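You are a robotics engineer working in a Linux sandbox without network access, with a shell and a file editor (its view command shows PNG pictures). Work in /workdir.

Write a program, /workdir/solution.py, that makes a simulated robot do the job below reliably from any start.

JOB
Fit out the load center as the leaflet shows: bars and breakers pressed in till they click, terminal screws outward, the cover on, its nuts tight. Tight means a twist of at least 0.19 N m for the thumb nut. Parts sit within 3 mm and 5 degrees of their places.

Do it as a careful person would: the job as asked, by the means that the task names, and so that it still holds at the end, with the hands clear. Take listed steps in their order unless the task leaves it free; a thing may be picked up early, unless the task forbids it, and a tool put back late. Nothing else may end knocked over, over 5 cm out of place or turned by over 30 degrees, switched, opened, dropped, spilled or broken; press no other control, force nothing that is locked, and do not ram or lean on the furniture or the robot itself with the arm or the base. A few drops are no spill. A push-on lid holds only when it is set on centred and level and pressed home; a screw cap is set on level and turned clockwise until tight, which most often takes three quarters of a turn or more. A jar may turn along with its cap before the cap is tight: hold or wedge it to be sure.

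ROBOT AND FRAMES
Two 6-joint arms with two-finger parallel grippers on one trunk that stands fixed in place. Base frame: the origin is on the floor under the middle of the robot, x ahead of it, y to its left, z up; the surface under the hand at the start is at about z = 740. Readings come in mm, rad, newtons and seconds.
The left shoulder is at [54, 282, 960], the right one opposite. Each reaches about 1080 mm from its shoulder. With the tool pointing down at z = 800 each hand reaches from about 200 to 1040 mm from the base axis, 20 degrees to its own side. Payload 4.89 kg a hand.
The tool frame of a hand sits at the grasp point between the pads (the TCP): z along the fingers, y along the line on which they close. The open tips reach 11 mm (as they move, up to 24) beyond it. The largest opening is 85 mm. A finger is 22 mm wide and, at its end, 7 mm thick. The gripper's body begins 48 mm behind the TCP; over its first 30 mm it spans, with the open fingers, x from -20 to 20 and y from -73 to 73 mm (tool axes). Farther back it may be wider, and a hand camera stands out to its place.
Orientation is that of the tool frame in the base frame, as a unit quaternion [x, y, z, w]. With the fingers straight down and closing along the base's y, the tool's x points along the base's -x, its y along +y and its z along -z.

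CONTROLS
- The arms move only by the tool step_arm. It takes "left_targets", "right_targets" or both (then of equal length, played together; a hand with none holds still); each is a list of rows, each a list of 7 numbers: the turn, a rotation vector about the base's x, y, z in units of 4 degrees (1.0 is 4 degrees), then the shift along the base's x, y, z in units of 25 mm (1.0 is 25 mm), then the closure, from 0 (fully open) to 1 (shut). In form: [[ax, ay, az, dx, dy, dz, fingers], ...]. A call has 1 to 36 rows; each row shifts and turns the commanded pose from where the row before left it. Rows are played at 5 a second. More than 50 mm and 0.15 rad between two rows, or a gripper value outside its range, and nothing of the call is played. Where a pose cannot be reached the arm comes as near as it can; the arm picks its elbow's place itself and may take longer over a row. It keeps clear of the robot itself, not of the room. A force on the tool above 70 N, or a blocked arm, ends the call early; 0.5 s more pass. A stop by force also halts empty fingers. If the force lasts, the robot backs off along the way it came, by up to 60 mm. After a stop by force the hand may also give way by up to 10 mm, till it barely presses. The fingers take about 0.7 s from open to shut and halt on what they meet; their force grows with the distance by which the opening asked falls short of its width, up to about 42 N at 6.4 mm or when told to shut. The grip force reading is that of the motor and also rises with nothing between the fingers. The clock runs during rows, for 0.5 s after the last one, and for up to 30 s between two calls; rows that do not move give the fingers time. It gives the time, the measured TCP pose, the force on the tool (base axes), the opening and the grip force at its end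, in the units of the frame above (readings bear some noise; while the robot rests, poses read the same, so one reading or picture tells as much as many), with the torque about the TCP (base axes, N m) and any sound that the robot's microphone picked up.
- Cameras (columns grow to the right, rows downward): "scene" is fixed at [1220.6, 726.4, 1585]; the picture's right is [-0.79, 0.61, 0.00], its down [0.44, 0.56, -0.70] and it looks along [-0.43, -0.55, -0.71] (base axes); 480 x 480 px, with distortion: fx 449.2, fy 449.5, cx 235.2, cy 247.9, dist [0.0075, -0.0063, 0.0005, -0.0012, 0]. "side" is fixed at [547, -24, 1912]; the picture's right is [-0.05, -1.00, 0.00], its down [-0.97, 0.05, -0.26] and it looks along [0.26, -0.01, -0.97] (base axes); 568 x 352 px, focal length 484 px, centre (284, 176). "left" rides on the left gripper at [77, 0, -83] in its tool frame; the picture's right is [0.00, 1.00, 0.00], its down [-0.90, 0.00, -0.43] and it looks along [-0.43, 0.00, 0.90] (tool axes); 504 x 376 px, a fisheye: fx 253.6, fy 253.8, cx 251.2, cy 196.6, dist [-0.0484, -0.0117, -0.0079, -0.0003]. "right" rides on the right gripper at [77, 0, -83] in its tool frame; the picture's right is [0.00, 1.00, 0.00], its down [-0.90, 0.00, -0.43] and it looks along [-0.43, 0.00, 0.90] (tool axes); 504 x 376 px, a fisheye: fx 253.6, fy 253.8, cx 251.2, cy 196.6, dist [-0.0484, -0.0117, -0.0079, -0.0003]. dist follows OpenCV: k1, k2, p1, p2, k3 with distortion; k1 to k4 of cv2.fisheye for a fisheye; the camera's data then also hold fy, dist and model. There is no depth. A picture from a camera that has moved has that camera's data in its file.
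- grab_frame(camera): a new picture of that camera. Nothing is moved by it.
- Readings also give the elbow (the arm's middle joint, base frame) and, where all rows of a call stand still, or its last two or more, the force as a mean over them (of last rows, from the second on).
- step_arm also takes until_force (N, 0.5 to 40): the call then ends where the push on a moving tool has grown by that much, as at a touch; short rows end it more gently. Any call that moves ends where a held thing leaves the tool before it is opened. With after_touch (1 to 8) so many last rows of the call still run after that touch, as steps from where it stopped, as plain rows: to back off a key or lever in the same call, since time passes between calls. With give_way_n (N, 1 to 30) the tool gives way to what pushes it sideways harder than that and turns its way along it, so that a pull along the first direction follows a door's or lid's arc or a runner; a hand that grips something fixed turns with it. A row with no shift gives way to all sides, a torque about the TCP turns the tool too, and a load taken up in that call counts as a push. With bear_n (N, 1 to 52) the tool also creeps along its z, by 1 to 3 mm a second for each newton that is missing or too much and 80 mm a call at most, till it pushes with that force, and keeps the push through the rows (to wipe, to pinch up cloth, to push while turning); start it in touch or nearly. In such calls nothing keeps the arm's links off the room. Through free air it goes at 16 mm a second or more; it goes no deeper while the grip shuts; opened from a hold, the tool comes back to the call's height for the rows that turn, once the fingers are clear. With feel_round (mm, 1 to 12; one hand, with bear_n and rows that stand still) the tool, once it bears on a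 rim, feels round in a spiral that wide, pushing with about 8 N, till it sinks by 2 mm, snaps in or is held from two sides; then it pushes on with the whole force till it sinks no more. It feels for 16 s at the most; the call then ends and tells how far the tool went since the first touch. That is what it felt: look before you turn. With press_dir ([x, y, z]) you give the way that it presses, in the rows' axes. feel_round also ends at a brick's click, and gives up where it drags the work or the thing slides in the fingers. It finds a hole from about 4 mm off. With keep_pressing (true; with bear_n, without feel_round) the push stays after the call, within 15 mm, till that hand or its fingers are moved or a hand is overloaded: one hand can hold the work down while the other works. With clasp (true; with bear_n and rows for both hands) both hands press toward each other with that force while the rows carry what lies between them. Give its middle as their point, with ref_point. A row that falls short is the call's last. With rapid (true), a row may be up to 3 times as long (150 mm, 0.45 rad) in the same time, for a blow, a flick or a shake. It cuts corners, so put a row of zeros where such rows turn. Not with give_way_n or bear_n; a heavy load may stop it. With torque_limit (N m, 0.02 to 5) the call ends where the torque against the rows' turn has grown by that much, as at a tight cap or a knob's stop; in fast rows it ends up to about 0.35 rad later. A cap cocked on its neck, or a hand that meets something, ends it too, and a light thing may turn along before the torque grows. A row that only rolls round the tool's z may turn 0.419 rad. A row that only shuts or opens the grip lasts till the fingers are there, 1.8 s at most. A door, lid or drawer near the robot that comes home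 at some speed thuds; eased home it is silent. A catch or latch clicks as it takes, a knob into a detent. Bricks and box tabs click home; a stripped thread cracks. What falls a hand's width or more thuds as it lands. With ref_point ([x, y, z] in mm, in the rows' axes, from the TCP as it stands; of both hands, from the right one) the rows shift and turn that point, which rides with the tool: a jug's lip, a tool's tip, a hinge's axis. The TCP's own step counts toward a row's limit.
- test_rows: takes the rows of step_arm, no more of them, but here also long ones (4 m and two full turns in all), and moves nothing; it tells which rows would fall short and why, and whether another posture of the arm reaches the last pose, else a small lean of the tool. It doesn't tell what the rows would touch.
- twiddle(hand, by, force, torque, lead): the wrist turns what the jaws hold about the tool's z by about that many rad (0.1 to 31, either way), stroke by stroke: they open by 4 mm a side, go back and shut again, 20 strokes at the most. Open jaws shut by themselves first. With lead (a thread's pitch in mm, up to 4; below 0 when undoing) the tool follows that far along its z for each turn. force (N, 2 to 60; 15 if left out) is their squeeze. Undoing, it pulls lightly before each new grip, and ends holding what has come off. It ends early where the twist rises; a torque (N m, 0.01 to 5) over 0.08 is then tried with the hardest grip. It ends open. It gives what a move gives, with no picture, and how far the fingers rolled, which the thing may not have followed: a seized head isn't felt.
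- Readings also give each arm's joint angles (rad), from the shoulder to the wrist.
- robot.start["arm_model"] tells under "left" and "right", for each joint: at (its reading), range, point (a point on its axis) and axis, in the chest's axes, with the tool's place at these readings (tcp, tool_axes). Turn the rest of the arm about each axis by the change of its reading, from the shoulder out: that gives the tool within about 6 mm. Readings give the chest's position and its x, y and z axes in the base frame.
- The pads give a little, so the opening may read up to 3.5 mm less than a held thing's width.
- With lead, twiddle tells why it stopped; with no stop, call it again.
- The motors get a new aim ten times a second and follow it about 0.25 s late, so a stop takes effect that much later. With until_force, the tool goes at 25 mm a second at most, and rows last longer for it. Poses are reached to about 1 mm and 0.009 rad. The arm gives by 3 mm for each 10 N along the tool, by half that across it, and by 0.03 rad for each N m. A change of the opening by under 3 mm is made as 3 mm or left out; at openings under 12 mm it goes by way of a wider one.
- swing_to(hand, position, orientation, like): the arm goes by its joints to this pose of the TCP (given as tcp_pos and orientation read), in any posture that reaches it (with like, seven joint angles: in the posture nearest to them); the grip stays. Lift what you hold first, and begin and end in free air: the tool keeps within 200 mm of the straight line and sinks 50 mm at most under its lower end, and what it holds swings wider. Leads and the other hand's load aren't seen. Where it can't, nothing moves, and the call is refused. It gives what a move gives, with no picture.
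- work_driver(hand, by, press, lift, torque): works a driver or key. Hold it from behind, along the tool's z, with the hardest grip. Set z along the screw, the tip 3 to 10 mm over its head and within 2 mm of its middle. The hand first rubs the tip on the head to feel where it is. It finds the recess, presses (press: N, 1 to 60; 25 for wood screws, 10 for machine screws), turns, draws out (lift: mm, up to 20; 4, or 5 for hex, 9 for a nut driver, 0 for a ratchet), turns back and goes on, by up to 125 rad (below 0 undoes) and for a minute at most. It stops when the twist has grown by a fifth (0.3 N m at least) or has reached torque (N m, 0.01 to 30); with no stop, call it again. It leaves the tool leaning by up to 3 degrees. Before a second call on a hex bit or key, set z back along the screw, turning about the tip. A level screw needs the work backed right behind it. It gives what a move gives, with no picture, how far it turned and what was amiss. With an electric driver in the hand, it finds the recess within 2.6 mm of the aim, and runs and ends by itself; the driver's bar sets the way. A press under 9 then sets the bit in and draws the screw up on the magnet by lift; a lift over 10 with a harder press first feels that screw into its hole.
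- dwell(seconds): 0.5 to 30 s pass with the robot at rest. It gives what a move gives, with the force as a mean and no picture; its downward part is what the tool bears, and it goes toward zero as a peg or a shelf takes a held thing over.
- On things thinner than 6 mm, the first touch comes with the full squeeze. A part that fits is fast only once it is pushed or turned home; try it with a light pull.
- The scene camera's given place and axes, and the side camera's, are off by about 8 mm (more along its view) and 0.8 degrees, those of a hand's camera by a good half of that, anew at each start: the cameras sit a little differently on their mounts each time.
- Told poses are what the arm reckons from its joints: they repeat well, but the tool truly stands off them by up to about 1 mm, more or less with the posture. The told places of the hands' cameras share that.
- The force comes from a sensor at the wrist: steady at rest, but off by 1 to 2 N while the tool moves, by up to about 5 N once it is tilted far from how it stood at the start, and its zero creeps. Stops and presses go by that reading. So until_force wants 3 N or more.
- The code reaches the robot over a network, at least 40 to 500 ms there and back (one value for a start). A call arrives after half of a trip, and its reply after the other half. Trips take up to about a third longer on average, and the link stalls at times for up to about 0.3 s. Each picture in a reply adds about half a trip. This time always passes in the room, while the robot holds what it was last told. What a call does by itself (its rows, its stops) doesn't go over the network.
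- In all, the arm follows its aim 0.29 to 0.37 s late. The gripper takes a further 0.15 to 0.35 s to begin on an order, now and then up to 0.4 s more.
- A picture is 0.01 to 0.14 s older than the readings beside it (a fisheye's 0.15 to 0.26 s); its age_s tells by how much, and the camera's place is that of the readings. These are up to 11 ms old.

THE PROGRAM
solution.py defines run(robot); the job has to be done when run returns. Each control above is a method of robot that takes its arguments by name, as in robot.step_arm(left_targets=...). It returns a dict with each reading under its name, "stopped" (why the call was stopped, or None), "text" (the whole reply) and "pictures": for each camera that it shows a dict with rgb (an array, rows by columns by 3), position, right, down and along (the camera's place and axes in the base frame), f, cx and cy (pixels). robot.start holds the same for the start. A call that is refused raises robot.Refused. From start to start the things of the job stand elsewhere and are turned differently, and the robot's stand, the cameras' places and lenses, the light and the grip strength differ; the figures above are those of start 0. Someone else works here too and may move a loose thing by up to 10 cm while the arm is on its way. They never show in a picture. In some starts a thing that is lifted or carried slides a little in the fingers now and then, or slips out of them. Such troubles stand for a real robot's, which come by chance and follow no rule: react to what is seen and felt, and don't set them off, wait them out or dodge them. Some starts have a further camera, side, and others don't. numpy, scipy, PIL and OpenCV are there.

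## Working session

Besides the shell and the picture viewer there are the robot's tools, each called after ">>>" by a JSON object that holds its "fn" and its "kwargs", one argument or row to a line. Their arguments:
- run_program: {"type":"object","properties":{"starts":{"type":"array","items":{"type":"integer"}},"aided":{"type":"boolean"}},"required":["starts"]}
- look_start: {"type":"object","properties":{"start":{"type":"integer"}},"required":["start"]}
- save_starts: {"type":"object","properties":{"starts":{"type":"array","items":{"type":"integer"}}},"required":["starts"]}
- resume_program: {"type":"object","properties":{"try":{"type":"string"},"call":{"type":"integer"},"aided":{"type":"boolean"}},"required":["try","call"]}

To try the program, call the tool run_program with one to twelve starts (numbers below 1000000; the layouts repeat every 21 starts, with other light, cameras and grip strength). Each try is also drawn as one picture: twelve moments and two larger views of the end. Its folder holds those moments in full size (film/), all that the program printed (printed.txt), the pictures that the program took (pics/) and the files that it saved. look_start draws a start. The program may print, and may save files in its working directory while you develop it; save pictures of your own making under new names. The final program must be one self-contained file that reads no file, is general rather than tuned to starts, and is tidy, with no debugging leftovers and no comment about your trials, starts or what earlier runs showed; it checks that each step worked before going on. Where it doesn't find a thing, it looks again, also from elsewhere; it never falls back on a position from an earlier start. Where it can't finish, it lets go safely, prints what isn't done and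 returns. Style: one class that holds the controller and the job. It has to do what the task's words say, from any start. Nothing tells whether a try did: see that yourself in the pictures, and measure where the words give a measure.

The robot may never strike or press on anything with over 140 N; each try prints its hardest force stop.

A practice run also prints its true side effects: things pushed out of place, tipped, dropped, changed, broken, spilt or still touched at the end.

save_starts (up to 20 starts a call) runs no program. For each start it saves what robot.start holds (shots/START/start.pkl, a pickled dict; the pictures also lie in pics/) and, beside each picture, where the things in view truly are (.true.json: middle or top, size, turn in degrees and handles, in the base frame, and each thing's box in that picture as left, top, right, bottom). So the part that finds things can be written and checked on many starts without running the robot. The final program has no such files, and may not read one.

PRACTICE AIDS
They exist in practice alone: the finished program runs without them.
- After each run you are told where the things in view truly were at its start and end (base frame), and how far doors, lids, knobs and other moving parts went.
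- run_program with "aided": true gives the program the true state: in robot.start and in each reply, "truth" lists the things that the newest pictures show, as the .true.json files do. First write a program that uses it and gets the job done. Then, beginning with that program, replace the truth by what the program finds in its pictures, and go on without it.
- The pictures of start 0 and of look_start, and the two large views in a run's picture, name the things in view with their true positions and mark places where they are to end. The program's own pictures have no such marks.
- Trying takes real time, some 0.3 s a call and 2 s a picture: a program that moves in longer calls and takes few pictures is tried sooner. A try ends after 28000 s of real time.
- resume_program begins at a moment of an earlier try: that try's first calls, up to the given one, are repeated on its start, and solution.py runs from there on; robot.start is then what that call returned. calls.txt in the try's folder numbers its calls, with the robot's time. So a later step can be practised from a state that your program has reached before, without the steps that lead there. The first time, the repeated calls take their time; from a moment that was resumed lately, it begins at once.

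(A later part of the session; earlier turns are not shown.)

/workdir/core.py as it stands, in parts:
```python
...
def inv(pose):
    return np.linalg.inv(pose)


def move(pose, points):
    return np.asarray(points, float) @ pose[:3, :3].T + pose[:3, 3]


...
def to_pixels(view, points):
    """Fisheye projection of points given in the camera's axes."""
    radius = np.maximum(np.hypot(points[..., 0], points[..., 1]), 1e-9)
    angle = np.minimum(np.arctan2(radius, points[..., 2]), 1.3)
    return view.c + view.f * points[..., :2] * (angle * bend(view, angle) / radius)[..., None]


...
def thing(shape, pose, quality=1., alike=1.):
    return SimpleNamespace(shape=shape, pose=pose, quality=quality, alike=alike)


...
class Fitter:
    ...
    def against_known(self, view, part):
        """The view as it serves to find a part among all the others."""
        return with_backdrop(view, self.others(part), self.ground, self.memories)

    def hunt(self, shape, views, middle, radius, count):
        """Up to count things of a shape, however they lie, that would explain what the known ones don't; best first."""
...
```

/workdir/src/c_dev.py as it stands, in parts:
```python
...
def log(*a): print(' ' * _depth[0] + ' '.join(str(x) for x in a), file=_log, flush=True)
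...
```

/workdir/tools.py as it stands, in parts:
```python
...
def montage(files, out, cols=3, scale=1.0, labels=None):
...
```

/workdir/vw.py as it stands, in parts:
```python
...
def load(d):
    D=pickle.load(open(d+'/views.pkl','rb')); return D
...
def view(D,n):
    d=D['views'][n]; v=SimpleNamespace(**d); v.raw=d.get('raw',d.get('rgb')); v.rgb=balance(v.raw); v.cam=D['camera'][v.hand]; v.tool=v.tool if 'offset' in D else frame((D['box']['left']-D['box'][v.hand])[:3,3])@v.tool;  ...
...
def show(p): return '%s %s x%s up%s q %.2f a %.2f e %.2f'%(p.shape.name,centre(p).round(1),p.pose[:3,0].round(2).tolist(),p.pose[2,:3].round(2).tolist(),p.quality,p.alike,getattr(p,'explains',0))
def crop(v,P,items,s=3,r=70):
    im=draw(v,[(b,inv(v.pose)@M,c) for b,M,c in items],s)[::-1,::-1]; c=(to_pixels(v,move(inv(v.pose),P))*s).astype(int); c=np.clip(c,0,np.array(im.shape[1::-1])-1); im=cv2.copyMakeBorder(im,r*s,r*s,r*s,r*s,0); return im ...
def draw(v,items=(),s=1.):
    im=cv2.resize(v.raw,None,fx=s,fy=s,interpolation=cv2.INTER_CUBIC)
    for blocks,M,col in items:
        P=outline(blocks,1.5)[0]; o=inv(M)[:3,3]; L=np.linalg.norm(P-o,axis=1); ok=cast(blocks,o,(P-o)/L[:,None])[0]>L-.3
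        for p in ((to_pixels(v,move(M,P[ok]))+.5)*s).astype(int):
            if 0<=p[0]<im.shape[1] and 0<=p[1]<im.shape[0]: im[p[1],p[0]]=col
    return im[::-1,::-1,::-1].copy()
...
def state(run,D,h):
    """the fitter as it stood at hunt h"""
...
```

```bash
cd /workdir && cat > lg.sh <<'E'
#!/bin/bash
grep -v '^ *\. ' runs/$1/log.txt | grep -v 'check t\|pick t\|choose t\|let_go\|free_spot t\|hunt t\|=> check <\|=> pick True\|^     <\|=> fit\|twist t\|calibrate\|cam \[' | cut -c1-${2:-170}
E
cat > ca.sh <<'E'
#!/bin/bash
grep '^ *\. ' runs/$1/log.txt | awk -v a=$2 -v b=$3 '$2>=a && $2<=b' | cut -c1-${4:-170}
E
chmod +x lg.sh ca.sh; ./lg.sh 020_start4 | head -70; ./lg.sh 020_start4 | grep -A8 '^fit.*cover'; ./ca.sh 020_start4 560 569 260
```

```text
 feel_height t46 call 25 left [769.2  -0.2 753.4]
 => feel_height 753.876357408134
 feel_height t105 call 54 right [767.6   0.4 753.4]
 => feel_height 753.276357408134
fit t114 call 58 <neutral bar [   0.  -106.    41.6    0. ] q=0.00>
 drag t114 call 58 <neutral bar [   0.  -106.    41.6    0. ] q=0.00>
 => drag False
 survey t114 call 58 0
 => choose <left <neutral bar [953.8 248.  751.1  98.9] q=0.97> direct=True cost=5 w=12 roll=0 [953.5 249.8 773.5 -81.1   0.8  -4.9]>
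 click_in t234 call 109
  feel_height t252 call 119 right [ 805.9 -106.1  792.7] 90 0.0 55
  => feel_height 791.7836391490417
 => click_in True
RESULT True neutral bar
fit t272 call 128 <ground bar [   0.  -142.3   41.6    0. ] q=0.00>
 => choose <left <ground bar [971.7 374.2 751.1  86.1] q=0.96> direct=True cost=41 w=12 roll=-20 [965.4 381.8 773.4  82.6  17.8 -21.6]>
 click_in t298 call 137
  feel_height t325 call 149 right [ 805.7 -142.4  792.7] 90 0.0 55
  => feel_height 791.7836391490417
 => click_in True
RESULT True ground bar
fit t348 call 160 <main breaker [  0.  122.1  46.8   0. ] q=0.00>
 => choose <right <main breaker [1034.5 -304.2  773.2   33.4] q=0.98> direct=False cost=114 w=51 roll=0 [1027.4 -308.9  793.9   33.4   16.7   11. ]>
 set_down t365 call 168
  => free_spot [582.4 -43.6 793.2  30.   17.3  10. ]
 => set_down False
 recover t370 call 169
  examine t374 call 172 main breaker [647.5 -74.8 864.5]
    hunt# 0 [31, 32, 33]
   => hunt [<main breaker [457.4 -55.5 773.2 -18.7] q=0.82>a0.85 e0.10]
    hunt# 1 [34, 35, 36, 37]
   => hunt [<main breaker [458.1 -55.  773.2 -19.1] q=0.99>a0.88 e0.37]
     truth [('main breaker', [458.0, -55.0, 773.0], -109.0, 0)]
  => examine <main breaker [458.1 -55.  773.2 -19.1] q=0.99>a0.88 e0.37
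 => choose <left <main breaker [458.1 -55.  773.2 -19.1] q=0.99>a0.88 e0.37 direct=True cost=3 w=44 roll=0 [ 458.1  -55.   808.4 -109.1   -0.    -0. ]>
 click_in t464 call 206
  feel_height t486 call 218 left [806.8 122.  820. ] 90 0.0 55
  => feel_height 813.1832192447006
 => click_in True
RESULT True main breaker
fit t505 call 227 <red breaker [41.  52.4 46.8  0. ] q=0.00>
 => choose <right <red breaker [ 949.9 -430.2  773.2   16.7] q=0.97> direct=False cost=104 w=51 roll=0 [ 949.9 -430.2  795.4   16.7    0.     0. ]>
 set_down t529 call 238
  => free_spot [589.6 -39.5 794.5  30.    0.    0. ]
 => set_down True
 => choose <left <red breaker [590.1 -38.8 773.2  29.9] q=1.00> direct=True cost=1 w=44 roll=0 [590.1 -38.8 808.4 -60.1   0.   -0. ]>
 click_in t568 call 254
 => click_in True
RESULT True red breaker
fit t592 call 269 <yellow breaker [41.  13.1 46.8  0. ] q=0.00>
 => choose <left <yellow breaker [ 618.4 -189.5  773.2    7.8] q=0.96> direct=True cost=3 w=44 roll=0 [ 618.4 -189.5  808.4  -82.2    0.    -0. ]>
 recover t608 call 277
  examine t612 call 280 yellow breaker [ 617.7 -189.1  796.7]
    hunt# 2 [42, 43, 44]
   => hunt [<yellow breaker [ 625.9 -232.   753.    10.7] up[-0.0, 1.0, 0.0] q=0.94>a0.89 e0.80]
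     truth [('branch breaker', [625.0, -232.0, 752.0], 131.0, 90)]
  => examine <yellow breaker [ 625.9 -232.   753.    10.7] up[-0.0, 1.0, 0.0] q=0.94>a0.89 e0.80
 => choose <right <yellow breaker [ 846.1 -351.7  773.2    0.4] q=0.95> direct=True cost=6 w=44 roll=0 [ 846.1 -353.4  809.3  -89.6   -0.     5. ]>
 click_in t663 call 299
  feel_height t686 call 312 left [847.4  12.9 820. ] 90 0.0 55
  => feel_height 813.1832192447006
 => click_in True
RESULT True yellow breaker
fit t706 call 321 <blue breaker [ 41.  -13.1  46.8   0. ] q=0.00>
 => choose <right <blue breaker [ 668.4 -399.7  773.2  -33.8] q=0.97> direct=True cost=2 w=44 roll=0 [ 668.4 -399.7  808.4   56.2    0.     0. ]>
 click_in t726 call 330
 => click_in True
RESULT True blue breaker
fit t751 call 345 <white breaker [ 41.  -39.3  46.8   0. ] q=0.00>
 => choose <right <white breaker [ 773.9 -245.8  773.2   15.4] q=0.91> direct=True cost=4 w=44 roll=0 [ 773.9 -245.8  808.4  -74.6    0.    -0. ]>
fit t1165 call 559 <cover [ 0.   0.  78.8  0. ] q=0.00>
 => choose <left <cover [755.7 424.5 758.2 -19.5] q=0.99> direct=True cost=-1 w=12 roll=0 [755.7 424.5 778.5  70.5   0.    0. ]>
 put_cover_on t1186 call 568
  Traceback (most recent call last):
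  File "solution.py", line 1542, in run
    try: globals().get('DEV_RUN', Fitter.run)(f)
         ~~~~~~~~~~~~~~~~~~~~~~~~~~~~~~~~~~~~^^^
  File "solution.py", line 1470, in DEV_RUN
    ok = f.fit(f.todo[0]); log('RESULT', ok, f.todo[0].shape.name)
   . 560 step r n16 u [ 499.1 -520.9  969.5    0.1    0.1   -0.2] F [ 0.8  0.8 -0.1] op 50.4 
   . 561 step l n13 u [755.8 424.5 857.8  70.5   0.1  -0.2] F [-0.1 -1.8  1.9] op 32.1 
   . 562 step l n1 u [755.7 424.7 857.8  70.5   0.2  -0.3] F [ 0.2 -1.7  1.5] op 32.1 
   . 563 look 57
  . 564 step l n3 u [755.2 425.9 857.7  70.5   0.2  -0.3] F [-0.1 -1.7  1.7] op 32.1 
  . 565 step l n1 u [755.3 425.9 857.7  70.5   0.2  -0.3] F [ 0.2 -1.7  2. ] op 32.1 
  . 566 step l n16 u6 [755.8 425.8 779.3  70.5   0.2  -0.3] F [ 1.1 -0.6  1.5] op 32.1 
  . 567 step l n1 u [755.8 425.8 779.2  70.6   0.2  -0.3] F [ 1.3 -1.2  1.5] op 11.7 
  . 568 step l n3 u [755.5 425.7 803.9  70.5   0.1  -0.2] F [ 0.5 -0.5 -4. ] op 11.7 
  . 569 step l n18 u [776.6 288.7 873.7  76.6   0.3   0.2] F [ 0.9 -0.5  0.8] op 3.9 stopped in row 8 (left hand): the held thing left the tool; the commanded pose is now the measured one
```

```bash
cd /workdir && ./lg.sh 020_start5 | grep -v 'click_in t\|=> click_in True\|RESULT True' | head -210
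```

```text
 feel_height t47 call 25 left [766.1  -0.2 753.4]
 => feel_height 754.1610080311835
 feel_height t106 call 54 right [766.4  -0.  753.4]
 => feel_height 753.7463601852506
fit t115 call 58 <neutral bar [   0.  -106.    41.6    0. ] q=0.00>
 drag t115 call 58 <neutral bar [   0.  -106.    41.6    0. ] q=0.00>
 => drag False
 survey t115 call 58 0
 => choose <left <neutral bar [961.  243.7 751.4  84.2] q=0.97> direct=True cost=10 w=12 roll=-5 [959.3 245.7 774.2  84.    4.5  -5.5]>
  feel_height t262 call 120 right [ 806.2 -106.3  793. ] 90 0.0 55
  => feel_height 791.7982239184033
fit t283 call 128 <ground bar [   0.  -142.3   41.6    0. ] q=0.00>
 => choose <left <ground bar [953.6 376.  751.4  86.5] q=0.87> direct=True cost=46 w=12 roll=-25 [945.4 382.  774.3  83.1  23.4 -17. ]>
  feel_height t340 call 153 right [ 806.2 -142.6  793. ] 90 0.0 55
  => feel_height 791.7982239184033
fit t362 call 162 <main breaker [  0.  122.1  46.8   0. ] q=0.00>
 => choose <right <main breaker [ 946.3 -341.5  773.5    9.5] q=0.90> direct=True cost=8 w=51 roll=0 [ 942.  -342.2  795.3    9.5    9.9    1.6]>
  feel_height t404 call 182 left [806.1 121.8 820.3] 90 0.0 55
  => feel_height 813.3832192447006
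fit t427 call 193 <red breaker [41.  52.4 46.8  0. ] q=0.00>
 => choose <right <red breaker [ 954.6 -243.8  773.5   -9.1] q=0.94> direct=True cost=12 w=44 roll=0 [ 953.7 -249.4  811.    80.9    2.4   14.8]>
fit t472 call 216 <yellow breaker [41.  13.1 46.8  0. ] q=0.00>
 => choose <right <yellow breaker [ 735.4 -212.   773.5    5.8] q=0.86> direct=True cost=5 w=44 roll=0 [ 735.6 -213.7  809.6  -84.2   -0.5    5. ]>
  feel_height t513 call 235 left [847.1  12.8 820.3] 90 0.0 55
  => feel_height 813.1832192447006
fit t533 call 244 <blue breaker [ 41.  -13.1  46.8   0. ] q=0.00>
 => choose <right <blue breaker [ 645.9 -398.   773.5   18.8] q=0.93> direct=True cost=2 w=44 roll=0 [ 645.9 -398.   808.7  -71.2    0.    -0. ]>
fit t576 call 265 <white breaker [ 41.  -39.3  46.8   0. ] q=0.00>
 => choose <right <white breaker [ 837.4 -452.8  773.5   14.6] q=0.84> direct=True cost=4 w=44 roll=0 [ 837.4 -452.8  808.7  -75.4    0.    -0. ]>
fit t617 call 287 <yellow breaker [ 41.  -65.5  46.8   0. ] q=0.00>
 => choose <right <yellow breaker [ 777.8 -368.8  773.5   -9.8] q=0.91> direct=True cost=4 w=44 roll=0 [ 777.8 -368.8  808.7   80.2    0.     0. ]>
fit t662 call 308 <yellow breaker [-41.   65.5  46.8 180. ] q=0.00>
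 => choose <right <yellow breaker [ 845.  -306.8  773.5    1.7] q=0.83> direct=True cost=5 w=44 roll=0 [ 845.  -306.8  808.7  -88.3    0.    -0. ]>
fit t712 call 333 <blue breaker [-41.   39.3  46.8 180. ] q=0.00>
 => choose <right <blue breaker [ 634.1 -243.1  773.5   -8.7] q=0.95> direct=True cost=3 w=44 roll=0 [ 634.1 -243.1  808.7   81.3    0.     0. ]>
fit t758 call 357 <red breaker [-41.   -0.   46.8 180. ] q=0.00>
 => choose <right <red breaker [ 985.1 -419.6  773.5   -0.1] q=0.83> direct=False cost=103 w=51 roll=0 [ 982.9 -419.6  795.6   -0.1    5.    -0. ]>
 set_down t777 call 367
  => free_spot [ 908.4 -400.2  796.2   -0.     5.    -0. ]
 => set_down True
 => choose <right <red breaker [ 910.6 -399.9  773.5   -0.5] q=1.00> direct=True cost=6 w=44 roll=0 [ 910.6 -399.9  808.7  -90.5   -0.    -0. ]>
fit t838 call 399 <white breaker [-41.  -39.3  46.8 180. ] q=0.00>
 => choose <right <white breaker [ 852.  -253.1  773.5  -13.6] q=0.94> direct=True cost=5 w=44 roll=0 [ 852.  -253.1  808.7   76.4    0.     0. ]>
fit t885 call 424 <blue breaker [-41.  -65.5  46.8 180. ] q=0.00>
 => choose <right <blue breaker [ 751.2 -282.2  773.5   27.6] q=0.94> direct=True cost=3 w=44 roll=0 [ 751.2 -282.2  808.7  -62.4    0.    -0. ]>
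fit t927 call 447 <cover [ 0.   0.  78.8  0. ] q=0.00>
 => choose <left <cover [790.  419.9 758.5   5.6] q=0.99> direct=True cost=0 w=12 roll=0 [790.  419.9 778.8  95.6  -0.    0. ]>
 put_cover_on t952 call 458
  feel_height t968 call 468 left [880.1 129.7 804.5]
  => feel_height 823.176357408134
  examine t976 call 472 cover [820.1  -0.3 819.6]
    hunt# 0 [43, 44, 45]
   => hunt [<cover [834.3   8.5 838.5   0.3] q=0.96>a0.88 e0.60 <cover [ 836.1 -241.7  841.3 -179.4] up[-0.02, 0.02, 1.0] q=0.31>a0.82 e0.14]
     truth [('panel cover', [834.0, 8.0, 839.0], -90.0, 0)]
  => examine <cover [834.3   8.5 838.5   0.3] q=0.96>a0.88 e0.60
 => put_cover_on False
 => choose <left <cover [834.3   8.5 838.5   0.3] q=0.96>a0.88 e0.60 direct=True cost=1 w=12 roll=0 [834.3   8.6 858.8 -89.7  -0.   -0.3]>
 put_cover_on t1034 call 494
  feel_height t1051 call 506 left [880.1 129.7 804.5]
  => feel_height 805.076357408134
  feel_height t1061 call 510 right [ 760.2 -130.3  804.5]
  => feel_height 805.0613648589533
 => put_cover_on True
fit t1076 call 515 <thumb nut [-97.  152.   70.8   0. ] q=0.00>
 => choose <left <thumb nut [1008.1  300.   747.8   10.6] q=0.89> direct=False cost=107 w=26 roll=0 [998.4 303.4 767.3 -19.4   9.4  -3.3]>
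 set_down t1103 call 526
  => free_spot [899.5 279.8 767.6  -0.   10.   -0. ]
 => set_down True
 => choose <left <thumb nut [910.4 279.5 747.9  29.7] q=1.00> direct=True cost=-0 w=26 roll=0 [910.4 279.5 768.9  -0.3   0.    0. ]>
 screw_on t1132 call 541
  => twist True
  feel_height t1176 call 549 left [723.  151.7 818.6]
  => feel_height 823.776357408134
  => twist True
  feel_height t1322 call 559 left [723.  151.7 818.6]
  => feel_height 818.9763574081339
 => screw_on True
fit t1331 call 563 <thumb nut [  97.  -152.    70.8    0. ] q=0.00>
 => choose <left <thumb nut [1014.7  250.3  747.8    0.3] q=0.90> direct=False cost=110 w=26 roll=0 [1008.2  250.2  767.6    0.3   20.     0.1]>
 set_down t1348 call 571
  => free_spot [623.  239.6 768.6  -0.   20.   -0. ]
 => set_down True
 => choose <right <thumb nut [630.  239.6 747.9   0.1] q=1.00> direct=True cost=-0 w=26 roll=0 [630.  239.6 768.9  45.1   0.    0. ]>
 screw_on t1390 call 589
 => screw_on False
 recover t1396 call 590
  examine t1400 call 593 thumb nut [ 883.3 -105.4  858.9]
    hunt# 1 [51, 52, 53]
   => hunt [<thumb nut [847.9 -36.5 820.  -10.7] up[0.03, -0.01, -1.0] q=0.93>a0.74 e0.90 <thumb nut [867.    9.  823.1 108.1] up[-0.69, 0.35, 0.64] q=0.54>a0.60 e0.18]
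    hunt# 2 [54, 55, 56, 57]
   => hunt [<thumb nut [848.2 -36.4 819.5 -24.4] up[0.03, 0.04, -1.0] q=0.90>a0.83 e0.92 <thumb nut [777.5  60.5 826.3 -52. ] up[0.57, 0.53, 0.62] q=0.52>a0.57 e0.17]
     truth [('thumb nut', [848.0, -36.0, 819.0], 136.0, 180)]
  => examine <thumb nut [848.2 -36.4 819.5 -24.4] up[0.03, 0.04, -1.0] q=0.90>a0.83 e0.92
 => choose <right <thumb nut [848.2 -36.4 819.5 -24.4] up[0.03, 0.04, -1.0] q=0.90>a0.83 e0.92 direct=False cost=332 w=26 roll=0 [841.1 -34.4 836.9  -9.5   0.6  -3. ]>
 set_down t1481 call 626
  => free_spot [ 783.6 -318.5  765.8  -15.     0.    -0. ]
 => set_down True
 => choose <left <thumb nut [1024.   181.8  747.8   -7.2] q=0.88> direct=False cost=110 w=26 roll=0 [1017.5  182.6  767.6   -7.2   19.8   -2.5]>
 set_down t1521 call 642
  => free_spot [623.3 199.6 769.3   0.   20.    0. ]
 => set_down True
 => choose <right <thumb nut [629.6 198.3 747.9  -0.4] q=1.00> direct=True cost=-0 w=26 roll=0 [629.6 198.3 768.9  44.6  -0.    0. ]>
 screw_on t1562 call 658
  => twist True
  feel_height t1745 call 668 right [ 917.2 -152.2  818.6]
  => feel_height 818.8913620818366
 => screw_on True
fit t1752 call 672 <thumb nut [ 97.  152.   70.8   0. ] q=0.00>
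 => choose <left <thumb nut [1103.4  231.5  747.8   -1.3] q=0.89> direct=False cost=144 w=26 roll=0 [1096.8  233.5  768.8  -16.3   38.4  -11.3]>
 set_down t1778 call 683
  => free_spot [902.8 281.7 769.5 -15.   38.6 -10.4]
 => set_down True
 => choose <left <thumb nut [910.2 279.4 747.9   0.4] q=1.00> direct=True cost=-0 w=26 roll=0 [910.2 279.4 768.9   0.4   0.    0. ]>
 screw_on t1808 call 698
 => screw_on False
 recover t1811 call 699
  examine t1815 call 702 thumb nut [916.6 151.2 840.2]
    hunt# 3 [63, 64, 65]
   => hunt [<thumb nut [921.7 221.4 747.8 100. ] up[0.0, -0.0, -1.0] q=0.94>a0.68 e0.92 <thumb nut [782.5  70.5 820.2 -44.3] up[-0.2, -0.39, -0.9] q=0.48>a0.47 e0.18 <thu
    hunt# 4 [66, 67, 68, 69]
   => hunt [<thumb nut [921.5 221.5 747.8 119.1] up[0.0, -0.0, -1.0] q=0.96>a0.69 e0.89]
     truth []
  => examine <thumb nut [921.5 221.5 747.8 119.1] up[0.0, -0.0, -1.0] q=0.96>a0.69 e0.89
 => choose <right <thumb nut [ 790.7 -321.   747.8  -29.9] up[0.0, -0.0, -1.0] q=1.00> direct=False cost=267 w=26 roll=0 [ 784.2 -332.2  762.6 -119.9   30.    52. ]>
 set_down t1901 call 736
  => free_spot [583.2 -92.5 767.2  60.   15.   26. ]
 => set_down True
 => choose <left <thumb nut [590.2 -79.1 753.8 149.8] up[-0.0, 1.0, 0.0] q=1.00> direct=False cost=162 w=26 roll=0 [ 597.4  -66.8  768.3 -120.2  -20.1  -34.6]>
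 set_down t1949 call 754
  => free_spot [561.8 -47.2 764.7 -30.  -43.3  25. ]
 => set_down True
 => choose <left <thumb nut [ 551.4  -40.2  747.9 -120.3] q=1.00> direct=True cost=-2 w=26 roll=0 [551.4 -40.2 768.9 -30.3   0.   -0. ]>
 screw_on t1986 call 771
 => screw_on False
 recover t1988 call 772
  examine t1992 call 775 thumb nut [570.9 -28.8 841.7]
    hunt# 5 [73, 74, 75]
   => hunt [<thumb nut [585.4 -40.4 747.8 109.6] up[-0.0, 0.0, -1.0] q=0.92>a0.70 e0.81]
     truth [('thumb nut', [586.0, -40.0, 747.0], 89.0, 180)]
  => examine <thumb nut [585.4 -40.4 747.8 109.6] up[-0.0, 0.0, -1.0] q=0.92>a0.70 e0.81
 => choose <right <thumb nut [585.4 -40.4 747.8 109.6] up[-0.0, 0.0, -1.0] q=0.92>a0.70 e0.81 direct=False cost=265 w=26 roll=0 [589.7 -52.7 762.6 -70.4 -20.1  56.5]>
 set_down t2046 call 796
  => free_spot [583.  -52.8 767.2  60.   15.   26. ]
 => set_down True
 => choose <left <thumb nut [589.5 -41.3 753.8 -15.7] up[-1.0, -0.0, 0.0] q=1.00> direct=False cost=162 w=26 roll=0 [ 596.6  -29.1  768.3 -120.1  -20.1  -34.6]>
 set_down t2089 call 812
  => free_spot [562.3 -47.5 764.7 -30.  -43.3  25. ]
 => set_down True
 => choose <left <thumb nut [550.1 -39.9 747.9 149.6] q=1.00> direct=True cost=-2 w=26 roll=0 [550.1 -39.9 768.9 -30.4   0.   -0. ]>
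 screw_on t2123 call 827
  => twist True
  feel_height t2304 call 837 left [917.  151.8 818.6]
  => feel_height 818.876357408134
 => screw_on True
fit t2313 call 841 <thumb nut [ -97.  -152.    70.8    0. ] q=0.00>
 => choose <left <thumb nut [921.5 221.5 747.8 119.1] up[0.0, -0.0, -1.0] q=0.96>a0.69 e0.89 direct=False cost=269 w=26 roll=0 [915.2 232.8 762.6 119.1  29.1 -52.4]>
 set_down t2334 call 849
  => free_spot [778.  312.8 767.5  30.   26.   15. ]
 => set_down True
 => choose <left <thumb nut [789.7 319.2 753.8  86.9] up[1.0, 0.0, 0.0] q=1.00> direct=False cost=167 w=26 roll=0 [ 802.   326.4  768.3 -149.6  -34.5  -20.2]>
 recover t2372 call 864
  examine t2377 call 867 thumb nut [791.  318.5 776.3]
    hunt# 6 [81, 82, 83]
   => hunt [<thumb nut [ 777.5   87.4  822.9 -103.1] up[-0.78, 0.1, -0.62] q=0.73>a0.48 e0.16 <thumb nut [723.5 154.7 819.6  15.5] up[0.27, 0.49, 0.83] q=0.52>a0.52 e0.03
    hunt# 7 [84, 85, 86, 87]
   => hunt [<thumb nut [ 801.5 -106.2  809.5  103.6] up[0.07, -0.1, 0.99] q=0.52>a0.67 e0.37]
    hunt# 8 [88, 89, 90]
   => hunt [<thumb nut [862.1   7.4 826.2 -94.4] up[0.04, -0.76, 0.65] q=0.49>a0.46 e0.18]
  survey t2466 call 902
    hunt# 9 [91, 92, 93, 94, 95, 96, 97, 98, 99, 100, 101, 102]
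   => hunt [<thumb nut [ 790.7 -114.5  811.3   90. ] up[-0.11, 0.16, 0.98] q=0.43>a0.50 e0.13]
   examine t2537 call 942 thumb nut [ 790.7 -114.5  811.3]
     hunt# 10 [103, 104, 105]
    => hunt []
     hunt# 11 [106, 107, 108, 109]
    => hunt []
   examine t2604 call 965 thumb nut [820.1  -0.3 780. ]
     hunt# 12 [110, 111, 112]
    => hunt [<thumb nut [776.5  63.3 823.5 -94.5] up[0.88, 0.03, 0.48] q=0.53>a0.66 e0.12 <thumb nut [864.9  12.8 816.8   4.4] up[-0.12, 0.09, -0.99] q=0.43>a0.63 e0.13]
     hunt# 13 [113, 114, 115, 116]
    => hunt [<thumb nut [ 798.1 -102.6  813.9  109.4] up[0.58, 0.71, 0.4] q=0.49>a0.90 e0.43 <thumb nut [723.5 151.3 816.4 -84.6] up[0.02, -0.02, -1.0] q=0.62>a0.52 e0.11
     hunt# 14 [117, 118, 119]
    => hunt [<thumb nut [ 775.3   61.3  816.5 -175.5] up[0.21, 0.55, 0.81] q=0.63>a0.53 e0.11 <thumb nut [850.3   8.3 820.6 176.9] up[0.02, 0.6, 0.8] q=0.49>a0.43 e0.18]
      truth []
   => examine <thumb nut [ 775.3   61.3  816.5 -175.5] up[0.21, 0.55, 0.81] q=0.63>a0.53 e0.11
      <thumb nut [ 775.3   61.3  816.5 -175.5] up[0.21, 0.55, 0.81] q=0.63>a0.53 e0.11
 => choose <left <thumb nut [ 775.3   61.3  816.5 -175.5] up[0.21, 0.55, 0.81] q=0.63>a0.53 e0.11 direct=False cost=128 w=26 roll=0 [774.5  65.  840.9  68.8  -4.2 -26.1]>
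  examine t2721 call 1004 thumb nut [775.3  61.3 816.5]
    hunt# 15 [121, 122, 123]
   => hunt [<thumb nut [793.5 317.  753.8 122.2] up[1.0, -0.0, -0.0] q=0.76>a0.54 e0.60 <thumb nut [ 776.2   65.1  821.2 -175.1] up[0.18, 0.87, 0.45] q=0.47>a0.71 e0.09 <
    hunt# 16 [124, 125, 126, 127]
   => hunt [<thumb nut [ 727.7  157.9  822.4 -151.5] up[-0.41, -0.28, 0.87] q=0.24>a0.26 e0.06]
    hunt# 17 [128, 129, 130]
   => hunt [<thumb nut [723.5 152.6 828.2 139.6] up[0.69, -0.54, 0.48] q=0.49>a0.51 e0.27 <thumb nut [774.2  77.7 826.4 153.1] up[-1.0, 0.1, 0.03] q=0.35>a0.64 e0.15]
 => pick False
 drag t2797 call 1037 <thumb nut [ -97.  -152.    70.8    0. ] q=0.00>
 => drag False
 survey t2797 call 1037 0
   hunt# 18 [131, 132, 133, 134, 135, 136, 137, 138, 139, 140, 141, 142]
  => hunt [<thumb nut [ 793.4 -141.1  809.5  -97.7] up[0.06, 0.32, 0.94] q=0.41>a0.55 e0.07]
  examine t2861 call 1076 thumb nut [ 793.4 -141.1  809.5]
    hunt# 19 [143, 144, 145]
   => hunt []
    hunt# 20 [146, 147, 148, 149]
   => hunt []
  examine t2926 call 1099 thumb nut [820.1  -0.3 780. ]
    hunt# 21 [150, 151, 152]
   => hunt [<thumb nut [ 724.7  149.   821.4 -176.1] up[-0.56, 0.2, 0.8] q=0.35>a0.36 e0.11]
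    hunt# 22 [153, 154, 155, 156]
   => hunt [<thumb nut [774.2  68.4 822.5  99.8] up[0.73, -0.02, 0.68] q=0.42>a0.53 e0.22 <thumb nut [724.6 149.3 827.9 167.8] up[0.58, 0.62, 0.54] q=0.29>a0.49 e0.25]
```

```bash
cd /workdir && ./ca.sh 020_start5 855 880 220; ./lg.sh 020_start5 200 | tail -n 62 | grep -v 'hunt#'; cat tmp/t_bench.py | head -40; python3 vw.py runs/020_start5 81 82 83
```

```text
   . 855 step l n1 u [777.8 312.3 766.6  30.4  25.9  15.1] F [-0.5 -0.1 -0.7] op 42.4 
   . 856 step l n8 u [777.5 312.5 876.4  30.4  25.9  15.1] F [-0.7  0.6 -1.2] op 42.4 
   . 857 step l n31 u [ 789.2  318.   891.4 -149.5   -0.1   -0. ] F [-0.9 -0.3 -0.3] op 42.4 
   . 858 step l n1 u [ 789.3  318.1  891.4 -149.5   -0.1   -0. ] F [-0.9 -0.2 -0.5] op 42.4 
   . 859 look 80
  . 860 step l n9 u [ 802.6  325.7  875.4 -150.9  -34.9  -19.6] F [-0.7 -1.5  0.1] op 42.4 
  . 861 step l n1 u [ 802.5  325.6  875.1 -150.9  -34.9  -19.6] F [-0.6 -1.3 -0.3] op 42.4 
  . 862 step l n22 u6 [ 802.3  325.7  767.  -150.9  -34.9  -19.6] F [-1.1 -1.3  0.1] op 42.4 
  . 863 step l n1 u [ 802.3  325.7  767.2 -150.9  -34.9  -19.6] F [-0.8 -1.2  0.4] op 25.2 
  . 864 step l n2 u [ 802.7  325.   789.7 -150.9  -35.1  -19.4] F [-0.8 -1.  -0.1] op 18.0 stopped in row 2 (left hand): the held thing left the tool; the commanded pose is now the measured one
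   . 865 step l n1 u [ 802.7  325.2  789.7 -150.9  -35.   -19.3] F [-0.8 -0.9 -0.2] op 18.0 
   . 866 step l n1 u [ 802.7  325.2  789.7 -150.9  -35.   -19.3] F [-0.8 -1.  -0.1] op 42.0 
   . 867 step l n6 u [ 803.2  325.3  875.2 -150.9  -35.   -19.3] F [-0.6 -1.5  0. ] op 42.0 
   . 868 step l n3 u [ 803.   325.3  875.  -150.9  -35.   -19.3] F [-0.5 -1.4 -0.1] op 42.0 
   . 869 step l n36 u [792.3 321.5 906.8  71.5  -6.6  -3.4] F [-0.5 -1.4 -0.6] op 84.8 
   . 870 step l n9 u [789.8 320.7 912.  122.4  -0.1  -0.1] F [-0.9 -0.6 -0.7] op 84.8 
   . 871 step l n1 u [789.8 320.8 912.  122.4  -0.1  -0.1] F [-0.8 -0.5 -0.6] op 84.8 
   . 872 look 81
   . 873 step l n21 u [789.7 320.7 912.    2.6  -0.    0.1] F [-0.6 -0.1 -0.2] op 84.8 
   . 874 step l n1 u [789.7 320.7 912.    2.6  -0.    0.1] F [-0.5 -0.2 -0.2] op 84.8 
   . 875 look 82
   . 876 step l n21 u [ 789.8  320.6  912.  -117.7    0.     0. ] F [-0.4 -0.6 -0.5] op 84.8 
   . 877 step l n1 u [ 789.8  320.6  912.  -117.7    0.     0. ] F [-0.4 -0.4 -0.5] op 84.8 
   . 878 look 83
   . 879 step l n3 u [ 789.8  320.6  912.  -117.7    0.     0. ] F [-0.3 -0.4 -0.6] op 84.8 
   . 880 step l n10 u [ 775.7   89.2  911.7 -165.2    0.2    0.1] F [-0.8 -0.4  0.1] op 84.8 
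   => hunt []
  examine t2926 call 1099 thumb nut [820.1  -0.3 780. ]
   => hunt [<thumb nut [ 724.7  149.   821.4 -176.1] up[-0.56, 0.2, 0.8] q=0.35>a0.36 e0.11]
   => hunt [<thumb nut [774.2  68.4 822.5  99.8] up[0.73, -0.02, 0.68] q=0.42>a0.53 e0.22 <thumb nut [724.6 149.3 827.9 167.8] up[0.58, 0.62, 0.54] q=0.29>a0.49 e0.25]
   => hunt [<thumb nut [793.1 315.7 753.8 -67.1] up[0.0, 1.0, -0.0] q=0.79>a0.79 e0.71 <thumb nut [723.3 146.5 828.5 -69.9] up[0.39, -0.07, 0.92] q=0.40>a0.45 e0.33 <thumb nut [ 800.8 -108.6  808.   1
     truth []
  => examine <thumb nut [793.1 315.7 753.8 -67.1] up[0.0, 1.0, -0.0] q=0.79>a0.79 e0.71
 => choose <left <thumb nut [793.1 315.7 753.8 -67.1] up[0.0, 1.0, -0.0] q=0.79>a0.79 e0.71 direct=False cost=157 w=26 roll=0 [780.1 310.1 768.3  22.9  36.8  15.6]>
  examine t3031 call 1136 thumb nut [793.1 315.7 753.8]
   => hunt [<thumb nut [778.6  86.5 820.   65.8] up[0.64, 0.21, 0.74] q=0.75>a0.52 e0.13 <thumb nut [909.6 169.8 827.3  -4.2] up[-0.41, -0.71, -0.57] q=0.21>a0.28 e0.09]
   => hunt [<thumb nut [ 798.6 -105.8  810.1   71.2] up[0.01, 0.19, 0.98] q=0.51>a0.66 e0.41]
   => hunt [<thumb nut [774.5  62.  815.8 -71.6] up[0.52, -0.22, 0.83] q=0.69>a0.56 e0.07]
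     truth []
  => examine <thumb nut [774.5  62.  815.8 -71.6] up[0.52, -0.22, 0.83] q=0.69>a0.56 e0.07
  examine t3132 call 1174 thumb nut [774.5  62.  815.8]
   => hunt [<thumb nut [793.6 317.7 753.8 112.6] up[-0.0, -1.0, -0.0] q=0.75>a0.53 e0.60 <thumb nut [775.8  64.8 821.2 -65.5] up[0.87, -0.18, 0.46] q=0.43>a0.70 e0.13]
   => hunt []
 => pick False
 drag t3185 call 1197 <thumb nut [ -97.  -152.    70.8    0. ] q=0.00>
 => drag False
 survey t3185 call 1197 50
  => hunt []
  examine t3250 call 1236 thumb nut [820.1  -0.3 780. ]
   => hunt [<thumb nut [852.5  12.2 819.1 173.1] up[0.15, -0.86, 0.48] q=0.56>a0.74 e0.06 <thumb nut [724.9 148.9 820.5  -1.6] up[0.48, -0.28, 0.83] q=0.37>a0.35 e0.03]
   => hunt []
 drag t3318 call 1259 <thumb nut [ -97.  -152.    70.8    0. ] q=0.00>
 => drag False
 survey t3318 call 1259 -50
  => hunt []
  examine t3390 call 1299 thumb nut [820.1  -0.3 780. ]
   => hunt [<thumb nut [852.   12.  819.4  -1.9] up[-0.05, 0.88, 0.47] q=0.57>a0.74 e0.10 <thumb nut [724.5 148.4 821.5 -90.3] up[0.21, 0.57, 0.8] q=0.31>a0.39 e0.11]
   => hunt [<thumb nut [774.6  64.4 816.2 -87.1] up[0.03, -0.02, -1.0] q=0.38>a0.68 e0.23 <thumb nut [ 726.5  140.4  826.6 -131.2] up[-0.49, 0.5, 0.71] q=0.24>a0.26 e0.14]
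   => hunt [<thumb nut [793.5 315.4 753.8  82.9] up[1.0, -0.0, 0.0] q=0.72>a0.52 e0.61 <thumb nut [ 802.2 -117.3  815.5  121.9] up[-0.69, -0.73, -0.01] q=0.55>a0.59 e0.28 <thumb nut [850.2  14.8 821.6
     truth []
  => examine <thumb nut [793.5 315.4 753.8  82.9] up[1.0, -0.0, 0.0] q=0.72>a0.52 e0.61
 => choose <left <thumb nut [793.5 315.4 753.8  82.9] up[1.0, -0.0, 0.0] q=0.72>a0.52 e0.61 direct=False cost=157 w=26 roll=0 [780.4 310.  768.3  22.5  37.   15.3]>
  examine t3507 call 1336 thumb nut [793.5 315.4 753.8]
   => hunt [<thumb nut [776.5  86.3 822.4  61.3] up[0.74, -0.2, -0.64] q=0.61>a0.49 e0.16 <thumb nut [910.  168.2 826.3 169.4] up[0.43, 0.7, -0.57] q=0.21>a0.28 e0.07]
   => hunt [<thumb nut [ 796.2 -106.5  809.2 -127.3] up[0.1, -0.25, 0.96] q=0.52>a0.65 e0.26]
   => hunt []
 => pick False
 drag t3592 call 1370 <thumb nut [ -97.  -152.    70.8    0. ] q=0.00>
 => drag False
RESULT False thumb nut
import sys,time; sys.path.insert(0,'/workdir')
from vw import *
np.set_printoptions(precision=1,suppress=True)
SETS={'7':('runs/016_start7',[0,2,5,6,7,8,9,10,11,12,13,14,15,17,23,24,73,92]),'1':('runs/016_start1',[0,1,2,3,6,7,8,12,13,14,17,18,34,35,36,77,84,91,98,112])}
run,hs=SETS[sys.argv[1]] if sys.argv[1] in SETS else (sys.argv[1],[]); hs=[int(x) for x in sys.argv[2:]] or hs; D=load(run); ims=[]
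for h in hs:
    f,sh,V,args=state(run,D,h); t=time.time()
    T={c:t for c,t in truths(D,h,sh.name).items() if not any(np.linalg.norm(centre(p)-c)<8 for p in f.loose+f.fitted())}
    g=f.hunt(sh,V,*args); out=[]
    for p in g[:2]:
        e,c=min(((np.linalg.norm(centre(p)-c),c) for c in T),default=(999,None))
        out.append('err %3.0f tilt %3.0f/%3s q%.2f a%.2f e%.2f'%(e,np.degrees(np.arccos(np.clip(p.pose[2,2],-1,1))),T[c][1] if c else '-',p.quality,p.alike,p.explains))
    print('%3d %-7s v%-2d %2.0fs'%(h,sh.name[:7],len(V),time.time()-t),' | '.join(out),flush=True)
    if g:
        v=min(V,key=lambda v:np.linalg.norm(to_pixels(v,move(inv(v.pose),centre(g[0])))-v.c))
        ims.append(cv2.resize(crop(v,centre(g[0]),[(sh.blocks,g[0].pose,(255,0,255))],3,int(sh.half.max()*1.5+20)),(300,300)))
    else: ims.append(np.zeros((300,300,3),np.uint8))
montage(ims,'tmp/b%s.png'%sys.argv[1][-1],5,labels=hs)
```

```bash
cd /workdir && python3 - <<'E'
from vw import *
D=load('runs/020_start5'); P=np.array([793.3,316,753.8]); ims=[]
for n in (80,81,82,83,121,122,123):
    v=view(D,n); ims.append(cv2.resize(crop(v,P,[],4,45),(360,360)))
v=view(D,82); ims.append(cv2.resize(draw(v),(360,360)))
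montage(ims,'tmp/m1.png',4,labels=[80,81,82,83,121,122,123,82]); print('ok')
E
cat tmp/t_rep.py
```

```text
ok
import sys,time; sys.path.insert(0,'/workdir')
from vw import *
np.set_printoptions(precision=1,suppress=True)
run=sys.argv[1]; D=load(run); ims=[]
for h in map(int,sys.argv[2:]):
    f,sh,V,args=state(run,D,h)
    print(h,sh.name,args,truths(D,h,sh.name))
    S=[(v,evidence(v,sh)) for v in (f.against_known(v,thing(sh,None)) for v in V)]
    print('  clues',clues(S,sh,np.r_[args[0][:2],f.ground],args[1])[:4])
    for v,L in S[:3]:
        ims.append(np.uint8(np.clip(v.rgb,0,255))[::-1,::-1,::-1].copy()); ims.append(np.uint8(np.clip(v.behind[...,:3],0,255))[::-1,::-1,::-1].copy())
        k=[sh.key]+[i for i in range(len(L)) if i!=sh.key and (sh.skin.paint==i).sum()>.1*len(sh.skin.paint)]
        k=(k+k)[:2]
        ims.append(np.uint8(np.dstack([np.zeros_like(L[0]),np.clip(L[k[0]],0,1),np.clip(L[k[1]],0,1)])*255)[::-1,::-1].copy())
montage(ims,'tmp/m1.png',3)
```

View /workdir/tmp/m1.png

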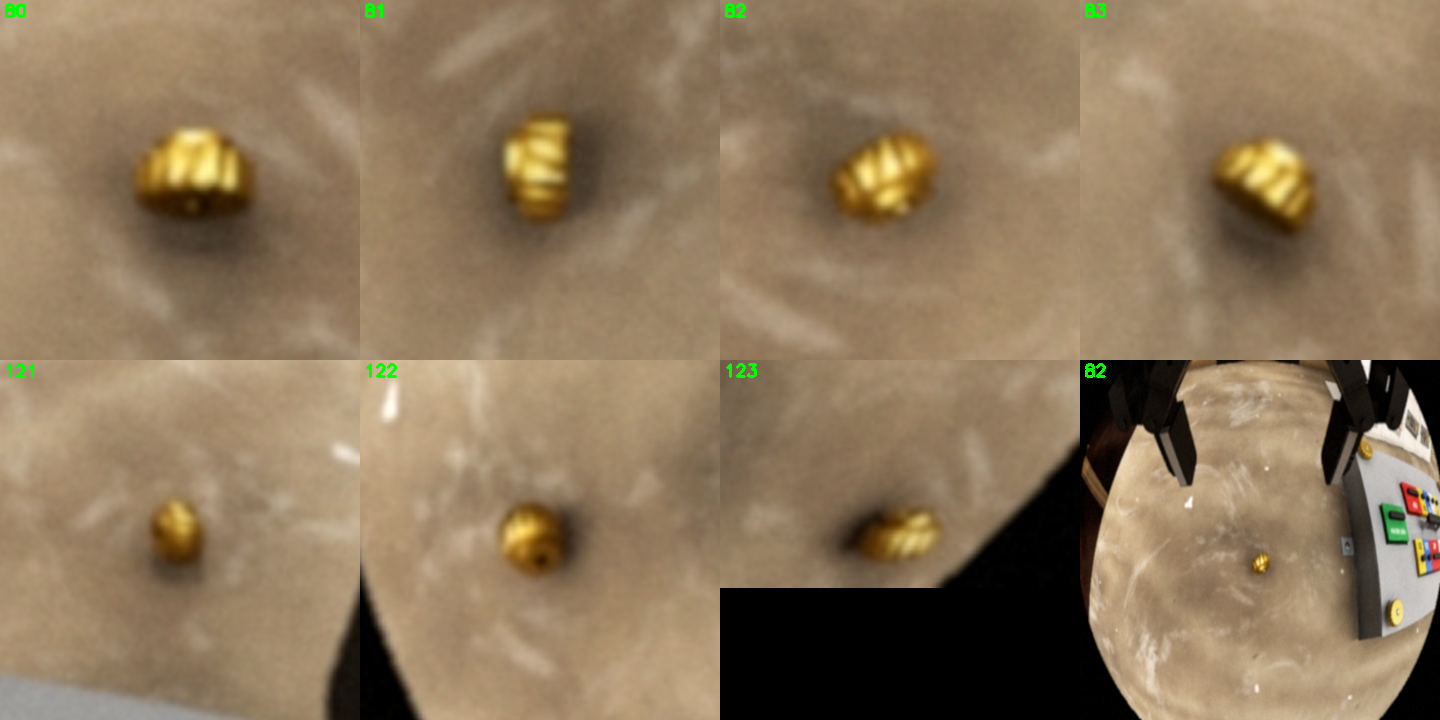

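```bash
cd /workdir && cat core.py | md5sum && python3 - <<'E'
from vw import *
np.set_printoptions(precision=1,suppress=True)
run='runs/020_start5'; D=load(run)
for h in (6,16):
    f,sh,V,args=state(run,D,h)
    v=f.against_known(V[1],thing(sh,None)); px=to_pixels(v,move(inv(v.pose),[793.3,316,760])).astype(int); print('backdrop',v.behind[px[1],px[0]],'seen',v.rgb[px[1],px[0]])
    f.memories=[]; print(h,[show(p) for p in f.hunt(sh,V,*args)])
E
cat tmp/bench.sh; (python3 tmp/t_bench.py 7 > tmp/b7.txt &  python3 tmp/t_bench.py 1 > tmp/b1.txt; wait); cat tmp/b7.txt tmp/b1.txt | cut -c1-110
```

```text
910b55e0a05d19554f41594376ea594a  -
backdrop [235.2 216.   73.7 261. ] seen [232.1 188.6  84. ]
6 ['thumb nut [791.7 318.3 753.8] x[-0.0, 0.0, 1.0] up[1.0, -0.0, -0.0] q 0.82 a 0.85 e 0.67', 'thumb nut [777.5  87.4 822.9] x[-0.14, -0.61, -0.78] up[-0.78, 0.1, -0.62] q 0.73 a 0.48 e 0.16', 'thumb nut [909.9 169.4 827.2] x[0.62, 0.56, 0.55] up[0.55, -0.57, -0.61] q 0.20 a 0.28 e 0.10']
backdrop [242.3 222.8  74.7 260.1] seen [269.5 238.4 125.2]
16 ['thumb nut [791.8 319.1 753.8] x[-0.51, 0.86, -0.0] up[-0.0, 1.0, -0.0] q 0.86 a 0.84 e 0.68', 'thumb nut [725.9 159.2 823.5] x[-0.58, 0.77, 0.26] up[0.26, -0.47, 0.84] q 0.19 a 0.22 e 0.16']
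cd /workdir; cat src/a_helpers.py src/b_job.py > core.py; (OMP_NUM_THREADS=1 python3 tmp/t_bench.py 7 > tmp/b7.txt 2>&1 & OMP_NUM_THREADS=1 python3 tmp/t_bench.py 1 > tmp/b1.txt 2>&1; wait); cat tmp/b7.txt tmp/b1.txt
  0 ground  v3   5s err   8 tilt  90/ 90 q0.91 a0.60 e0.56
  2 ground  v12 30s err   0 tilt  90/ 90 q0.70 a0.42 e0.36
  5 ground  v4   9s err   1 tilt  90/ 90 q0.91 a0.58 e0.45
  6 ground  v3   6s err   1 tilt  90/ 90 q0.97 a0.56 e0.93
  7 yellow  v3   6s err   1 tilt  90/ 90 q0.94 a0.86 e0.86
  8 yellow  v4  11s err   1 tilt  90/ 90 q0.86 a0.88 e0.92
  9 white b v3   7s err   1 tilt  90/ 90 q0.93 a0.92 e0.90
 10 cover   v3  12s err   2 tilt  17/ 17 q0.92 a0.85 e0.71
 11 cover   v4   8s err   2 tilt  17/ 17 q0.93 a0.90 e0.82
 12 cover   v3  10s err   4 tilt   0/  1 q0.76 a0.91 e1.05
 13 thumb n v3   7s err 999 tilt   0/  - q0.96 a0.81 e1.00
 14 thumb n v3   8s err 999 tilt   4/  - q0.97 a0.82 e1.01
 15 thumb n v3   6s err   1 tilt  52/ 50 q0.97 a0.71 e0.82
 17 thumb n v4   7s err 999 tilt  90/  - q0.91 a0.82 e0.60 | err 999 tilt 107/  - q0.38 a0.31 e0.06
 23 thumb n v3   6s err   0 tilt  90/ 90 q0.93 a0.83 e0.62 | err 139 tilt  53/ 90 q0.28 a0.24 e0.13
 24 thumb n v4   8s err   0 tilt  90/ 90 q0.95 a0.83 e0.65 | err 152 tilt 102/ 90 q0.34 a0.32 e0.19
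 73 thumb n v3   7s err   1 tilt 180/180 q0.95 a0.70 e0.66
 92 thumb n v3   6s err   1 tilt  90/ 90 q0.92 a0.82 e0.60
  0 ground  v3   5s err   0 tilt  90/ 90 q0.97 a0.57 e0.90
  1 ground  v3   5s err   2 tilt  90/ 90 q0.96 a0.55 e0.76
  2 ground  v4   6s err  37 tilt  98/ 90 q0.36 a0.26 e0.13
  3 ground  v12 25s err   2 tilt  90/ 90 q0.38 a0.33 e0.21
  6 main br v3   5s err   1 tilt  91/ 90 q0.89 a0.77 e0.17
  7 main br v4   6s err   2 tilt  91/ 90 q0.92 a0.78 e0.18
  8 main br v12 21s err   1 tilt  90/ 90 q0.92 a0.92 e0.25
 12 red bre v3  10s err   2 tilt 157/157 q0.87 a0.81 e0.21 | err 129 tilt 106/157 q0.16 a0.38 e0.09
 13 red bre v4   8s err   2 tilt 157/157 q0.89 a0.82 e0.23 | err 105 tilt 174/157 q0.24 a0.69 e0.04
 14 red bre v12 21s err   1 tilt 156/157 q0.89 a0.91 e0.25 | err 126 tilt  71/157 q0.38 a0.47 e0.04
 17 red bre v3   7s err   1 tilt  11/ 11 q0.98 a0.82 e0.62 | err   7 tilt 167/157 q0.50 a0.90 e0.16
 18 red bre v4   5s err   1 tilt  11/ 11 q0.98 a0.82 e0.62 | err   6 tilt 159/157 q0.56 a0.72 e0.11
 34 yellow  v3   7s err  77 tilt 161/ 81 q0.32 a0.72 e0.23 | err 181 tilt  65/ 81 q0.23 a0.62 e0.36
 35 yellow  v4   9s err 168 tilt  91/ 81 q0.39 a0.66 e0.39 | err  49 tilt 103/ 81 q0.24 a0.47 e0.24
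 36 yellow  v12 21s err   2 tilt  81/ 81 q0.95 a0.82 e0.18 | err 184 tilt  62/ 81 q0.41 a0.50 e0.21
 77 blue br v4   6s err   2 tilt  90/ 90 q0.98 a0.96 e1.00 | err 179 tilt  81/ 90 q0.34 a0.66 e0.25
 84 blue br v3   4s err   1 tilt  90/ 90 q0.97 a0.94 e1.01 | err 171 tilt  39/ 90 q0.35 a0.51 e0.33
 91 red bre v4   8s err   1 tilt  23/ 22 q0.83 a0.56 e0.48 | err  78 tilt 138/ 22 q0.28 a0.55 e0.24
 98 blue br v4   8s err   2 tilt 100/ 98 q0.78 a0.85 e0.57 | err 151 tilt  89/ 98 q0.22 a0.45 e0.41
112 thumb n v3   5s err 108 tilt  38/ 90 q0.94 a0.69 e1.04 | err   1 tilt  90/ 90 q0.94 a0.70 e0.66
```

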